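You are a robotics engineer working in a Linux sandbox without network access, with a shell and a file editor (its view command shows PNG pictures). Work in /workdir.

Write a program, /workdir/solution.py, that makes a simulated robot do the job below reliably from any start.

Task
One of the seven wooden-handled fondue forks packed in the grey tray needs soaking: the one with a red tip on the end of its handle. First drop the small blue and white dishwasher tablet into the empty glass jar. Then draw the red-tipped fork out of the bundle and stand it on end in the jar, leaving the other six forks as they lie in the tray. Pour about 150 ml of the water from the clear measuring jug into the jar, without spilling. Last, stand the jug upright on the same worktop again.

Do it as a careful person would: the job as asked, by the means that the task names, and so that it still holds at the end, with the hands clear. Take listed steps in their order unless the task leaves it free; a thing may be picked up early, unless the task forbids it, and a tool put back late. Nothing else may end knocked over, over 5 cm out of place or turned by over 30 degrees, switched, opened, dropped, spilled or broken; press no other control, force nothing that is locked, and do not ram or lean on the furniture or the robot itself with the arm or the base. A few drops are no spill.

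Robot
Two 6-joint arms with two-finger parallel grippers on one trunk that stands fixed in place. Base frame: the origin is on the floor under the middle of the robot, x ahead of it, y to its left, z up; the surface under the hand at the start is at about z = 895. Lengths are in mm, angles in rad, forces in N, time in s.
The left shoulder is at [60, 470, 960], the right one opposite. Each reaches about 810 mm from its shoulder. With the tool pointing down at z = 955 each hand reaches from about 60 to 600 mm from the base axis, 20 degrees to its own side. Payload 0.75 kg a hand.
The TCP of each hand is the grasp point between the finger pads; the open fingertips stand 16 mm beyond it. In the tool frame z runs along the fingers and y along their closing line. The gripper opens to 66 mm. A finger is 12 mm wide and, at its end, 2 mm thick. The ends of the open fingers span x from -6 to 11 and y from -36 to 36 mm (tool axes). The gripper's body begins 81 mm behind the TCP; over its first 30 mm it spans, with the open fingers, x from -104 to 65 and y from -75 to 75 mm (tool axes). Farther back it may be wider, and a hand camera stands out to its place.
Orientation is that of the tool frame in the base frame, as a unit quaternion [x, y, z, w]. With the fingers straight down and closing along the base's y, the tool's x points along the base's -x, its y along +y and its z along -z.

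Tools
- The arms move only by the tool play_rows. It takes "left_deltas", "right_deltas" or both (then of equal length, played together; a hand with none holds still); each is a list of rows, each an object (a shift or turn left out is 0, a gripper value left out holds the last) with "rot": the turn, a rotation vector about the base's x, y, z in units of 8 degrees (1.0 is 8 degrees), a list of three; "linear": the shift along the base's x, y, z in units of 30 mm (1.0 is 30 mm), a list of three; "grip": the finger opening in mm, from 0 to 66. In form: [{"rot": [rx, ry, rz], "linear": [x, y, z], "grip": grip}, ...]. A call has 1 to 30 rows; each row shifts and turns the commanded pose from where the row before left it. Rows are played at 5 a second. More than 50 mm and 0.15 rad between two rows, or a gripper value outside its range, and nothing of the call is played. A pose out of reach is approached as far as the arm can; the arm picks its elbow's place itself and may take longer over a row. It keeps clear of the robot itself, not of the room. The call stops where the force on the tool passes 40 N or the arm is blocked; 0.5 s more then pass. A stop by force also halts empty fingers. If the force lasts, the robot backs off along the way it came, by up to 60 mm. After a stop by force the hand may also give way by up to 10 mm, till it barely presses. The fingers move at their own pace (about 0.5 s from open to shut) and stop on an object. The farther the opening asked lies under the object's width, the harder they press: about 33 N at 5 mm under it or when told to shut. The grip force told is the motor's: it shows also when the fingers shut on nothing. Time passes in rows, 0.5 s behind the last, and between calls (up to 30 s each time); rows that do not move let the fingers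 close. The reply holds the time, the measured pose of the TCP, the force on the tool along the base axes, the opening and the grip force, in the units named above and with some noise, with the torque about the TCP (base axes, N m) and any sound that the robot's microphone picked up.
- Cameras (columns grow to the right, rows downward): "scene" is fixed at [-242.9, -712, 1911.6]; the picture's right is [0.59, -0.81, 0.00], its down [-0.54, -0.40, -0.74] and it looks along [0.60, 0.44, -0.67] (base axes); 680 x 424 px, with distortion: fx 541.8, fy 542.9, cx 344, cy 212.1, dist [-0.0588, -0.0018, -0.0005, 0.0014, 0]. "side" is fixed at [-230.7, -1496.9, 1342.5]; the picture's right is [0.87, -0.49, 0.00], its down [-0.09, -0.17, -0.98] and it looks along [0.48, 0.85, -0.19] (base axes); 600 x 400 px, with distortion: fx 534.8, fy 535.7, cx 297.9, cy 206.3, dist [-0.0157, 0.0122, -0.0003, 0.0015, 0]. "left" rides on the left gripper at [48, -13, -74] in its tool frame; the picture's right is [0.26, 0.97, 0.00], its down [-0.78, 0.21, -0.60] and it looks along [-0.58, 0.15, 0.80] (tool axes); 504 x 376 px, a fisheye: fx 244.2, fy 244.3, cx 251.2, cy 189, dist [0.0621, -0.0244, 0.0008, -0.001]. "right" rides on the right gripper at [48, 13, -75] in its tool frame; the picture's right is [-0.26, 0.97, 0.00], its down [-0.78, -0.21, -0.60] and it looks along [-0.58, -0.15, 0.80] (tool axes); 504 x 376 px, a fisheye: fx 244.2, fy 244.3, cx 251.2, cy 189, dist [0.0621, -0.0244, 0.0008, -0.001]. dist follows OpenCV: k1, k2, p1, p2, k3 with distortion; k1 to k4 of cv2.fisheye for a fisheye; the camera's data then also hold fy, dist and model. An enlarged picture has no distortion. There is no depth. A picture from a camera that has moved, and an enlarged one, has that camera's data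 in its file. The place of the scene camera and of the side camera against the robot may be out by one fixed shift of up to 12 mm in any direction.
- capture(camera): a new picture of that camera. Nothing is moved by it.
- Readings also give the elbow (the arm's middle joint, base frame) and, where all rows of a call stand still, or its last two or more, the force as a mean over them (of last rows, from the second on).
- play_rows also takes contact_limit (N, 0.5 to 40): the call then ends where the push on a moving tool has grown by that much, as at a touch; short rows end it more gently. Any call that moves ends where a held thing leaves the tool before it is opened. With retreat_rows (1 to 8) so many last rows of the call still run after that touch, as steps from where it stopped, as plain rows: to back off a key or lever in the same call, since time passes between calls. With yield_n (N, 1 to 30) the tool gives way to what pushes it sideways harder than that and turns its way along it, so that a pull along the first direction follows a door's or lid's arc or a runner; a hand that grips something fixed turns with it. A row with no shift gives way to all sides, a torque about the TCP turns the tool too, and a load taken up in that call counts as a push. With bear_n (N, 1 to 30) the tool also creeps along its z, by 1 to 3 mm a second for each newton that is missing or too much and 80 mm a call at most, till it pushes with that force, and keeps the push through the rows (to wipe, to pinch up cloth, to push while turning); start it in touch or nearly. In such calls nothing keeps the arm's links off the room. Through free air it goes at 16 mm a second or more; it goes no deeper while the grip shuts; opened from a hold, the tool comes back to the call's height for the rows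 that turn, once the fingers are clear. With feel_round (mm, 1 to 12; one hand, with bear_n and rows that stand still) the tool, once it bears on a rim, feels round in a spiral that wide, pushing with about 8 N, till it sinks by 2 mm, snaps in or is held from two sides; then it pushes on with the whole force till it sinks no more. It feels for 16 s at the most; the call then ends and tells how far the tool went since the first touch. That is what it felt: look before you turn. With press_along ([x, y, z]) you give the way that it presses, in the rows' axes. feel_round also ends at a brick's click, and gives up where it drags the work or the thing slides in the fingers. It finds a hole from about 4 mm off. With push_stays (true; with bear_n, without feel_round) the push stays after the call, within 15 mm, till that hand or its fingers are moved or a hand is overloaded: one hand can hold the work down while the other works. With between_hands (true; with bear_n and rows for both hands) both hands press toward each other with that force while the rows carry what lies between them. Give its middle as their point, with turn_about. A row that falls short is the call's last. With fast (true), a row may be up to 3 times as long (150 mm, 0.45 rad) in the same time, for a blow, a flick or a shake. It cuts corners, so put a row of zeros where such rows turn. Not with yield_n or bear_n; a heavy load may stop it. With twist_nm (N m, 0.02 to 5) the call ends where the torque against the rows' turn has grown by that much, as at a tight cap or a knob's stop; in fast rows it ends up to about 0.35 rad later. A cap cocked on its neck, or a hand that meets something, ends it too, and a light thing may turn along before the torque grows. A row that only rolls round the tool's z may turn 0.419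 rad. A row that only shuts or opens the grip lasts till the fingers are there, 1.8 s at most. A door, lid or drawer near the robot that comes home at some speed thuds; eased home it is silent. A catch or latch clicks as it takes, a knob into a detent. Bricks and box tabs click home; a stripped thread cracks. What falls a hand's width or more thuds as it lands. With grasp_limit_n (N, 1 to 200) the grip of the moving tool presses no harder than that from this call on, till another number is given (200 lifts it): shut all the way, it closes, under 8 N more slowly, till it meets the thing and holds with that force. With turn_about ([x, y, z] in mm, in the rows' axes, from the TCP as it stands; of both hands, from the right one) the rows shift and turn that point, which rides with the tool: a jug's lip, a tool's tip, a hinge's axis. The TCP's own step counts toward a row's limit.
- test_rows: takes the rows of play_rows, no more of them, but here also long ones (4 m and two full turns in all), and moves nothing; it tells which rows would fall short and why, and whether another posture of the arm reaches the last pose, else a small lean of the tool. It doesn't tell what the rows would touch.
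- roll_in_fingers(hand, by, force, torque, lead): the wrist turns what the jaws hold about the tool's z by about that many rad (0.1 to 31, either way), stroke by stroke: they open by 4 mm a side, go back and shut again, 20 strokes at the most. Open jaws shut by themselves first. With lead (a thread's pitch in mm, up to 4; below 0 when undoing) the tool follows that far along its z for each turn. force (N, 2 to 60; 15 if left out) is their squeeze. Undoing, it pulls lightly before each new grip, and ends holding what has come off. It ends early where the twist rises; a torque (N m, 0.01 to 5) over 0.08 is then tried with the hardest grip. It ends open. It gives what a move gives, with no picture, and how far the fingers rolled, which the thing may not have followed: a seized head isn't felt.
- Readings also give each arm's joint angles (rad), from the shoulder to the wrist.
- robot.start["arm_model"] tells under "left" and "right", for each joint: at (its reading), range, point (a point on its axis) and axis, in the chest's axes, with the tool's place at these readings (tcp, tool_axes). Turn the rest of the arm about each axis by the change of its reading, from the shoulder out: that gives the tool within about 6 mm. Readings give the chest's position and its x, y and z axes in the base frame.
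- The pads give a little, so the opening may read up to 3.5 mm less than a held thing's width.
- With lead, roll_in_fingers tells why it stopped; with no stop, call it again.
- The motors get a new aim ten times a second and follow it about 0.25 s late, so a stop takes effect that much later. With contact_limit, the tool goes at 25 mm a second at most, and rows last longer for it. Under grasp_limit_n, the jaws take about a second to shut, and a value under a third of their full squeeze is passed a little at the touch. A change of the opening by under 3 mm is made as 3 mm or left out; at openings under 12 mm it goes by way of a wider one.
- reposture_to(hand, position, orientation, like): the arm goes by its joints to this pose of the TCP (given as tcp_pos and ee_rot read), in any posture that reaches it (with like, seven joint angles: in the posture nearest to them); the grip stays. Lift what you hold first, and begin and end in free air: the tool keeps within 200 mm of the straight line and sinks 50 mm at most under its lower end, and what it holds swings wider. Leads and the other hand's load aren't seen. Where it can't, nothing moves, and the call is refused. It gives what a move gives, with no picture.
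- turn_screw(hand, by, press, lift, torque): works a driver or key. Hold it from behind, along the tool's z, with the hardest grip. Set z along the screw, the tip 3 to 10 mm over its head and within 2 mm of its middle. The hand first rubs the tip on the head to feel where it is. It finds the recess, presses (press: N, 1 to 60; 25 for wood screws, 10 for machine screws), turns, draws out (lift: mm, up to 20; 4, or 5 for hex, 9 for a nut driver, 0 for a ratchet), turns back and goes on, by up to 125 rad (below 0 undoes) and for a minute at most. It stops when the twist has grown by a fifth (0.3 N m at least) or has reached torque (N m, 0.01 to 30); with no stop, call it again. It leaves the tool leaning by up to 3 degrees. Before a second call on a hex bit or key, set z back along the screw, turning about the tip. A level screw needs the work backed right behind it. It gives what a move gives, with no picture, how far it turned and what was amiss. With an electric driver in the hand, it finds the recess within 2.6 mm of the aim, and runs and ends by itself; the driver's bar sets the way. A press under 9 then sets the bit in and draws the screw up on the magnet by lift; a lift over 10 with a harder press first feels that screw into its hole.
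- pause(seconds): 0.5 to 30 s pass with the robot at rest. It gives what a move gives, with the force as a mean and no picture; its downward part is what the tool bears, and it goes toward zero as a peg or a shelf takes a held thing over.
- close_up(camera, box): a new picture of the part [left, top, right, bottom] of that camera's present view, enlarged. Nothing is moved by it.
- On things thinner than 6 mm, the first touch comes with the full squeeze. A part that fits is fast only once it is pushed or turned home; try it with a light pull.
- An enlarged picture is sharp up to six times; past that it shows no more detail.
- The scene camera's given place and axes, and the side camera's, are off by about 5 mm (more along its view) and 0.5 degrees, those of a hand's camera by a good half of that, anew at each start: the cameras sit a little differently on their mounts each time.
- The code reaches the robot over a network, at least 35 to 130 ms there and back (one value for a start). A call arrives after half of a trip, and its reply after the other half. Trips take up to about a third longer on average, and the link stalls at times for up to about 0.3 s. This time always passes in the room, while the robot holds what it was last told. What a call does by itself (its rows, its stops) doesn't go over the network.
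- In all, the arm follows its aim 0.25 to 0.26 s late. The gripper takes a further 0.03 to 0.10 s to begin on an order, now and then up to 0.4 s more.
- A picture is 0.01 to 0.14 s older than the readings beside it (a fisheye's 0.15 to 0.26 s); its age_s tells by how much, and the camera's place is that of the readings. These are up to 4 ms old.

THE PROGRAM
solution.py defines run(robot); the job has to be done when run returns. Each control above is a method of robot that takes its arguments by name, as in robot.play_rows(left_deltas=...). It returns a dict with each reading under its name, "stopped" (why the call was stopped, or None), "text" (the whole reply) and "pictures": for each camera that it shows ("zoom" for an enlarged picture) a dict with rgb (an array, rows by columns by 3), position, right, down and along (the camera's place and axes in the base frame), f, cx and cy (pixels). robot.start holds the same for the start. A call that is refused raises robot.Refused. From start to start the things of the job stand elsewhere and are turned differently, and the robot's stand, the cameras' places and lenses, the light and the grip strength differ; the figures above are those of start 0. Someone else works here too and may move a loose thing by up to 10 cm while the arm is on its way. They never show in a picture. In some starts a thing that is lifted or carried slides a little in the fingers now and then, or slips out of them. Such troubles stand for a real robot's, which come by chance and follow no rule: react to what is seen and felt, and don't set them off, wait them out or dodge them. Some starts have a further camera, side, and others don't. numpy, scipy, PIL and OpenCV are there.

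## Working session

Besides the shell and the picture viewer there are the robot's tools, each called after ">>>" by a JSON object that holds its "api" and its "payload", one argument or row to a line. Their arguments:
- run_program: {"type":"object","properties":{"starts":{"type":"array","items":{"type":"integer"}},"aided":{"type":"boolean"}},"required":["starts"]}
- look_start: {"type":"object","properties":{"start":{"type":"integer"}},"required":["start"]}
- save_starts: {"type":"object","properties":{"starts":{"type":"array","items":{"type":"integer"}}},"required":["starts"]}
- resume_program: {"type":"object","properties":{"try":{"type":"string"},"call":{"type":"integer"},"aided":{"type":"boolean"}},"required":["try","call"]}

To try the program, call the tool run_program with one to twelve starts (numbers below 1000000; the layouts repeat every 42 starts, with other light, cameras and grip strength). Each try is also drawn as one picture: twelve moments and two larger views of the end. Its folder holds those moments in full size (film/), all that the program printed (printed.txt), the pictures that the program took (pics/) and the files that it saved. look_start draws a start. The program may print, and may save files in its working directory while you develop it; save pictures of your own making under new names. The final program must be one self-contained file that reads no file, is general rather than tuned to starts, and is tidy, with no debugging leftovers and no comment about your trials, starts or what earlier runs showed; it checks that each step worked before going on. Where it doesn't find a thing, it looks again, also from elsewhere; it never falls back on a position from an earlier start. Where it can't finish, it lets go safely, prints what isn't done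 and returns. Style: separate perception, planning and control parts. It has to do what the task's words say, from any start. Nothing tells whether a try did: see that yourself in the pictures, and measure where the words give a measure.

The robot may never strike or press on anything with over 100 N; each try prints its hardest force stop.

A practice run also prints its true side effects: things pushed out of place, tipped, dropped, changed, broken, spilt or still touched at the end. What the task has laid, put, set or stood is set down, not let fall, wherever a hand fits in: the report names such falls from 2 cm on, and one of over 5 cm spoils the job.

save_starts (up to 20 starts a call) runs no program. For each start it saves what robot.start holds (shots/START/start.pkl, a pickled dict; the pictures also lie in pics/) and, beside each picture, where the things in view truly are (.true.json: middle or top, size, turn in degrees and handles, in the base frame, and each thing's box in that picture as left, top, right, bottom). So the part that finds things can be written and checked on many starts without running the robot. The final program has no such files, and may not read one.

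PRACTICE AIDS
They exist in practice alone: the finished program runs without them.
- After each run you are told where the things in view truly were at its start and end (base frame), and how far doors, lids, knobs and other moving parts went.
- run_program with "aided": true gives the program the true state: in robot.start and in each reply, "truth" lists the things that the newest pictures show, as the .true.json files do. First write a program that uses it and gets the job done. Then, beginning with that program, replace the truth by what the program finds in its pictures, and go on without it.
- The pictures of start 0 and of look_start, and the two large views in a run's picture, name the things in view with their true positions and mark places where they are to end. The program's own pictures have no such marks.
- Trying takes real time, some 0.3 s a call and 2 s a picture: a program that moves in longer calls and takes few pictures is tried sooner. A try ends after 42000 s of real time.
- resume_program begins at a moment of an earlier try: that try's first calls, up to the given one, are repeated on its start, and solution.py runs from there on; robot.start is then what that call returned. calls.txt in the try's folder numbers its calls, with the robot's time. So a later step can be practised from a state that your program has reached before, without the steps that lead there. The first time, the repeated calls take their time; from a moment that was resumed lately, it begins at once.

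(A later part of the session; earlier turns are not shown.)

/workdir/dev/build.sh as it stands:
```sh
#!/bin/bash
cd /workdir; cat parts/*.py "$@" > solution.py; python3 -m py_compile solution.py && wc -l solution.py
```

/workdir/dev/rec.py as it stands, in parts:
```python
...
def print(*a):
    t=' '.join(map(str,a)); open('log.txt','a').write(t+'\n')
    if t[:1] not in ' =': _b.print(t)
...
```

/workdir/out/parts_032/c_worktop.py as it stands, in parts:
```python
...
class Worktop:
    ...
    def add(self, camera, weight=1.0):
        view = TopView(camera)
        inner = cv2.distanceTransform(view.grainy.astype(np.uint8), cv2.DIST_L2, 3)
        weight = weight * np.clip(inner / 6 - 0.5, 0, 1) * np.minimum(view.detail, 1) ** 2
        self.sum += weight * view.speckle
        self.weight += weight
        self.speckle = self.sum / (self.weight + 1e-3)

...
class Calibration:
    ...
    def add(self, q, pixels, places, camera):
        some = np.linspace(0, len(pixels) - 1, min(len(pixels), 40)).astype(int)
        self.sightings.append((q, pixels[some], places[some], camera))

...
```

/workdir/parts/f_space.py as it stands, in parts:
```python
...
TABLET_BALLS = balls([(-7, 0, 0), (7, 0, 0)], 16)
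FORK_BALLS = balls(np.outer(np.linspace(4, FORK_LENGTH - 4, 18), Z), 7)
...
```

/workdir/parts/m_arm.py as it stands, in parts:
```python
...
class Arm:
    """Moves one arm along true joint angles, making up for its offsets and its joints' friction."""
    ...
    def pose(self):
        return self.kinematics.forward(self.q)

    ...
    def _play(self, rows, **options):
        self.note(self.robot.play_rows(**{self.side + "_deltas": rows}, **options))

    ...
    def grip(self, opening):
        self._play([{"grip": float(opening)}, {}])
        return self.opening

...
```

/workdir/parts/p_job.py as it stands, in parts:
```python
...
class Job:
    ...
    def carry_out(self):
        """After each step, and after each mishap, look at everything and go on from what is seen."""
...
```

>>> {"api": "run_program", "payload": {
  "starts": [1092,1095,1098,1101]
}}

```text
start 1092: the program ran to its end; ended at 753 s after 367 calls; force stops 0; side effects: fondue fork on the floor; picture: runs/033_start1092/film.png
truly, at the start (base frame, mm): dishwasher tablet middle [302.0, 86.0, 902.0], turned 83.0 degrees; empty jar middle [394.0, 157.0, 957.0], turned -179.0 degrees; fondue fork middle [370.0, -170.0, 916.0], turned -90.0 degrees; empty jar top [394.0, 157.0, 901.0], turned -179.0 degrees; measuring jug middle [599.0, -163.0, 965.0], turned -165.0 degrees; right worktop top [480.0, -250.0, 895.0], turned -90.0 degrees; fondue fork middle [349.0, -170.0, 916.0], turned -90.0 degrees; fondue fork middle [391.0, -170.0, 916.0], turned -90.0 degrees; thermometer button middle [366.0, -582.0, 917.0], slid to -0.0 (shut 0.0, open 5.0); probe thermometer middle [402.0, -681.0, 904.0], turned -160.0 degrees; kettle switch middle [603.0, -438.0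, 933.0], turned to 0.0 degrees (shut 0.0, open 14.0); fork tray middle [370.0, -173.0, 910.0], turned 0.0 degrees; kettle lid middle [701.0, -385.0, 1110.0], turned to -0.0 degrees (shut 0.0, open 82.0); top utensil drawer middle [495.0, -505.0, 796.0], slid to 0.0 (shut 0.0, open 410.0); fondue fork middle [307.0, -170.0, 916.0], turned -90.0 degrees; fondue fork middle [328.0, -170.0, 916.0], turned -90.0 degrees
truly, at the end (base frame, mm): dishwasher tablet middle [380.0, 253.0, 914.0], turned -90.0 degrees; empty jar middle [381.0, 252.0, 957.0], turned 174.0 degrees; fondue fork middle [246.0, 99.0, 5.0], turned 122.0 degrees; empty jar top [381.0, 252.0, 901.0], turned 174.0 degrees; measuring jug middle [599.0, -163.0, 965.0], turned -165.0 degrees; right worktop top [480.0, -250.0, 895.0], turned -90.0 degrees; fondue fork middle [349.0, -170.0, 916.0], turned -90.0 degrees; fondue fork middle [391.0, -170.0, 916.0], turned -90.0 degrees; thermometer button middle [366.0, -582.0, 917.0], slid to -0.0 (shut 0.0, open 5.0); probe thermometer middle [402.0, -681.0, 904.0], turned -160.0 degrees; cooker front left knob middle [280.0, -870.0, 857.0], turned to 180.0 degrees (shut 180.0, open 0.0); cooker back left knob middle [280.0, -974.0, 857.0], turned to 180.0 degrees (shut 180.0, open 0.0)
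truly, parts that move: thermometer button slides from 0 (shut) to 5 (open) mm: -0 at the start, -0 to -0 on the way, -0 at the end; kettle switch turns from 0 (shut) to 14 (open) degrees: 0 at the start, 0 to 0 on the way, 0 at the end; kettle lid turns from 0 (shut) to 82 (open) degrees: -0 at the start, -0 to -0 on the way, -0 at the end; top utensil drawer slides from 0 (shut) to 410 (open) mm: 0 at the start, 0 to 0 on the way, 0 at the end; cooker front left knob turns from 180 (shut) to 0 (open) degrees: 180 at the start, 180 to 180 on the way, 180 at the end; cooker back left knob turns from 180 (shut) to 0 (open) degrees: 180 at the start, 180 to 180 on the way, 180 at the end; tap spout turns from -25 (shut) to 55 (open) degrees: 0 at the start, 0 to 0 on the way, 0 at the end; top cutlery drawer slides from 0 (shut) to 410 (open) mm: 0 at the start, 0 to 0 on the way, 0 at the end
While dropping the tablet into the jar: the left arm was stopped in row 1 (left hand): the held thing left the tool; the commanded pose is now the measured one.
TEST: lets go of the tablet at [ 325.   71. 1013.]
While dropping the tablet into the jar: the left hand has lost what it held.
TEST: lets go of the fork at [ 170.   51. 1115.]
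While standing the fork in the jar: the right hand has lost what it held.
While standing the fork in the jar: the fork has been moved.
given up the red-tipped fork is nowhere to be seen

start 1095: the program ran to its end; ended at 247 s after 109 calls; force stops 0; side effects: tablet on the floor; picture: runs/033_start1095/film.png
truly, at the start (base frame, mm): dishwasher tablet middle [297.0, 117.0, 902.0], turned -129.0 degrees; empty jar middle [477.0, 44.0, 957.0], turned -172.0 degrees; fondue fork middle [320.0, -94.0, 916.0], turned -90.0 degrees; empty jar top [477.0, 44.0, 901.0], turned -172.0 degrees; measuring jug middle [481.0, -117.0, 965.0], turned -81.0 degrees; right worktop top [430.0, -300.0, 895.0], turned -90.0 degrees; fondue fork middle [299.0, -94.0, 916.0], turned -90.0 degrees; fondue fork middle [341.0, -94.0, 916.0], turned -90.0 degrees; thermometer button middle [316.0, -632.0, 917.0], slid to -0.0 (shut 0.0, open 5.0); probe thermometer middle [352.0, -731.0, 904.0], turned -160.0 degrees; kettle switch middle [553.0, -488.0, 933.0], turned to 0.0 degrees (shut 0.0, open 14.0); kettle lid middle [651.0, -435.0, 1110.0], turned to -0.0 degrees (shut 0.0, open 82.0); tap spout middle [605.0, 640.0, 1033.0], turned to 0.0 degrees (shut -25.0, open 55.0); kettle middle [650.0, -463.0, 1009.0], turned -90.0 degrees; top utensil drawer middle [445.0, -555.0, 796.0], slid to 0.0 (shut 0.0, open 410.0); kettle base middle [650.0, -432.0, 906.0], turned -90.0 degrees
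truly, at the end (base frame, mm): dishwasher tablet middle [67.0, 247.0, 18.0], turned -91.0 degrees; empty jar middle [477.0, 44.0, 957.0], turned -172.0 degrees; fondue fork middle [320.0, -94.0, 916.0], turned -90.0 degrees; empty jar top [477.0, 44.0, 901.0], turned -172.0 degrees; measuring jug middle [481.0, -117.0, 965.0], turned -81.0 degrees; right worktop top [430.0, -300.0, 895.0], turned -90.0 degrees; fondue fork middle [299.0, -94.0, 916.0], turned -90.0 degrees; fondue fork middle [341.0, -94.0, 916.0], turned -90.0 degrees; thermometer button middle [316.0, -632.0, 917.0], slid to -0.0 (shut 0.0, open 5.0); probe thermometer middle [352.0, -731.0, 904.0], turned -160.0 degrees; cooker front left knob middle [230.0, -920.0, 857.0], turned to 180.0 degrees (shut 180.0, open 0.0)
truly, parts that move: thermometer button slides from 0 (shut) to 5 (open) mm: -0 at the start, -0 to -0 on the way, -0 at the end; kettle switch turns from 0 (shut) to 14 (open) degrees: 0 at the start, 0 to 0 on the way, 0 at the end; kettle lid turns from 0 (shut) to 82 (open) degrees: -0 at the start, -0 to -0 on the way, -0 at the end; tap spout turns from -25 (shut) to 55 (open) degrees: 0 at the start, 0 to 0 on the way, 0 at the end; top utensil drawer slides from 0 (shut) to 410 (open) mm: 0 at the start, 0 to 0 on the way, 0 at the end; cooker front left knob turns from 180 (shut) to 0 (open) degrees: 180 at the start, 180 to 180 on the way, 180 at the end; kitchen tap lever turns from 0 (shut) to 32 (open) degrees: -0 at the start, -0 to -0 on the way, -0 at the end; top cutlery drawer slides from 0 (shut) to 410 (open) mm: 0 at the start, 0 to 0 on the way, 0 at the end
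TEST: lets go of the tablet at [ 361.   39. 1060.]
While dropping the tablet into the jar: the left hand has lost what it held.
given up the tablet is nowhere to be seen

start 1098: the program ran to its end; ended at 655 s after 330 calls; force stops 0; side effects: fondue fork was pushed out of place; fondue fork was to be left alone; picture: runs/033_start1098/film.png
truly, at the start (base frame, mm): dishwasher tablet middle [346.0, 57.0, 902.0], turned 30.0 degrees; empty jar middle [451.0, 23.0, 957.0], turned -37.0 degrees; fondue fork middle [320.0, -258.0, 916.0], turned -90.0 degrees; empty jar top [451.0, 23.0, 901.0], turned -37.0 degrees; measuring jug middle [527.0, -181.0, 965.0], turned -88.0 degrees; right worktop top [430.0, -350.0, 895.0], turned -90.0 degrees; fondue fork middle [299.0, -258.0, 916.0], turned -90.0 degrees; fondue fork middle [341.0, -258.0, 916.0], turned -90.0 degrees; thermometer button middle [316.0, -682.0, 917.0], slid to -0.0 (shut 0.0, open 5.0); fork tray middle [320.0, -261.0, 910.0], turned 0.0 degrees; kettle switch middle [553.0, -538.0, 933.0], turned to 0.0 degrees (shut 0.0, open 14.0); tap spout middle [605.0, 590.0, 1033.0], turned to 0.0 degrees (shut -25.0, open 55.0); fondue fork middle [278.0, -258.0, 916.0], turned -90.0 degrees; fondue fork middle [257.0, -258.0, 916.0], turned -90.0 degrees; kettle lid middle [651.0, -485.0, 1110.0], turned to -0.0 degrees (shut 0.0, open 82.0); probe thermometer middle [352.0, -781.0, 904.0], turned -160.0 degrees
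truly, at the end (base frame, mm): dishwasher tablet middle [445.0, 23.0, 908.0], turned -85.0 degrees; empty jar middle [451.0, 23.0, 957.0], turned -38.0 degrees; fondue fork middle [440.0, -225.0, 900.0], turned -97.0 degrees; empty jar top [451.0, 23.0, 901.0], turned -38.0 degrees; measuring jug middle [527.0, -181.0, 965.0], turned -88.0 degrees; right worktop top [430.0, -350.0, 895.0], turned -90.0 degrees; fondue fork middle [332.0, -262.0, 904.0], turned -102.0 degrees; fondue fork middle [345.0, -258.0, 916.0], turned -91.0 degrees; thermometer button middle [316.0, -682.0, 917.0], slid to -0.0 (shut 0.0, open 5.0); probe thermometer middle [352.0, -781.0, 904.0], turned -160.0 degrees; cooker front left knob middle [230.0, -970.0, 857.0], turned to 180.0 degrees (shut 180.0, open 0.0)
truly, parts that move: thermometer button slides from 0 (shut) to 5 (open) mm: -0 at the start, -0 to -0 on the way, -0 at the end; kettle switch turns from 0 (shut) to 14 (open) degrees: 0 at the start, 0 to 0 on the way, 0 at the end; tap spout turns from -25 (shut) to 55 (open) degrees: 0 at the start, 0 to 0 on the way, 0 at the end; kettle lid turns from 0 (shut) to 82 (open) degrees: -0 at the start, -0 to -0 on the way, -0 at the end; cooker front left knob turns from 180 (shut) to 0 (open) degrees: 180 at the start, 180 to 180 on the way, 180 at the end; kitchen tap lever turns from 0 (shut) to 32 (open) degrees: -0 at the start, -0 to -0 on the way, -0 at the end; top cutlery drawer slides from 0 (shut) to 410 (open) mm: 0 at the start, 0 to 0 on the way, 0 at the end; compost bucket handle turns from 0 (shut) to 170 (open) degrees: -0 at the start, -0 to -0 on the way, -0 at the end
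TEST: lets go of the fork at [ 448.  -95. 1089.]
While standing the fork in the jar: the right hand has lost what it held.
While standing the fork in the jar: the fork is out of reach.
While standing the fork in the jar: the fork is out of reach.
While standing the fork in the jar: the fork is out of reach.
While standing the fork in the jar: the fork is out of reach.
While standing the fork in the jar: the fork is out of reach.
given up standing the fork in the jar did not succeed

start 1101: the program ran to its end; ended at 681 s after 314 calls; force stops 0; side effects: none; picture: runs/033_start1101/film.png
truly, at the start (base frame, mm): dishwasher tablet middle [282.0, 208.0, 902.0], turned -57.0 degrees; empty jar middle [390.0, 238.0, 957.0], turned -90.0 degrees; fondue fork middle [320.0, 31.0, 916.0], turned -90.0 degrees; empty jar top [390.0, 238.0, 901.0], turned -90.0 degrees; measuring jug middle [510.0, -36.0, 965.0], turned -22.0 degrees; right worktop top [430.0, -300.0, 895.0], turned -90.0 degrees; fondue fork middle [299.0, 31.0, 916.0], turned -90.0 degrees; fondue fork middle [341.0, 31.0, 916.0], turned -90.0 degrees; thermometer button middle [316.0, -632.0, 917.0], slid to -0.0 (shut 0.0, open 5.0); probe thermometer middle [352.0, -731.0, 904.0], turned -160.0 degrees; kettle switch middle [553.0, -488.0, 933.0], turned to 0.0 degrees (shut 0.0, open 14.0); kettle lid middle [651.0, -435.0, 1110.0], turned to -0.0 degrees (shut 0.0, open 82.0); tap spout middle [605.0, 640.0, 1033.0], turned to 0.0 degrees (shut -25.0, open 55.0); kettle middle [650.0, -463.0, 1009.0], turned -90.0 degrees; top utensil drawer middle [445.0, -555.0, 796.0], slid to 0.0 (shut 0.0, open 410.0); kettle base middle [650.0, -432.0, 906.0], turned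 -90.0 degrees
truly, at the end (base frame, mm): 
truly, parts that move: thermometer button slides from 0 (shut) to 5 (open) mm: -0 at the start, -0 to -0 on the way, -0 at the end; kettle switch turns from 0 (shut) to 14 (open) degrees: 0 at the start, 0 to 0 on the way, 0 at the end; kettle lid turns from 0 (shut) to 82 (open) degrees: -0 at the start, -0 to -0 on the way, -0 at the end; tap spout turns from -25 (shut) to 55 (open) degrees: 0 at the start, 0 to 0 on the way, 0 at the end; top utensil drawer slides from 0 (shut) to 410 (open) mm: 0 at the start, 0 to 0 on the way, 0 at the end; cooker front left knob turns from 180 (shut) to 0 (open) degrees: 180 at the start, 180 to 180 on the way, 180 at the end; kitchen tap lever turns from 0 (shut) to 32 (open) degrees: -0 at the start, -0 to -0 on the way, -0 at the end; top cutlery drawer slides from 0 (shut) to 410 (open) mm: 0 at the start, 0 to 0 on the way, 0 at the end
TEST: lets go of the tablet at [ 290.  210. 1016.]
While dropping the tablet into the jar: the left hand has lost what it held.
While dropping the tablet into the jar: the tablet has been moved.
While dropping the tablet into the jar: the tablet has been moved.
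While dropping the tablet into the jar: the tablet has been moved.
While dropping the tablet into the jar: the tablet has been moved.
While dropping the tablet into the jar: the tablet has been moved.
given up dropping the tablet into the jar did not succeed
```

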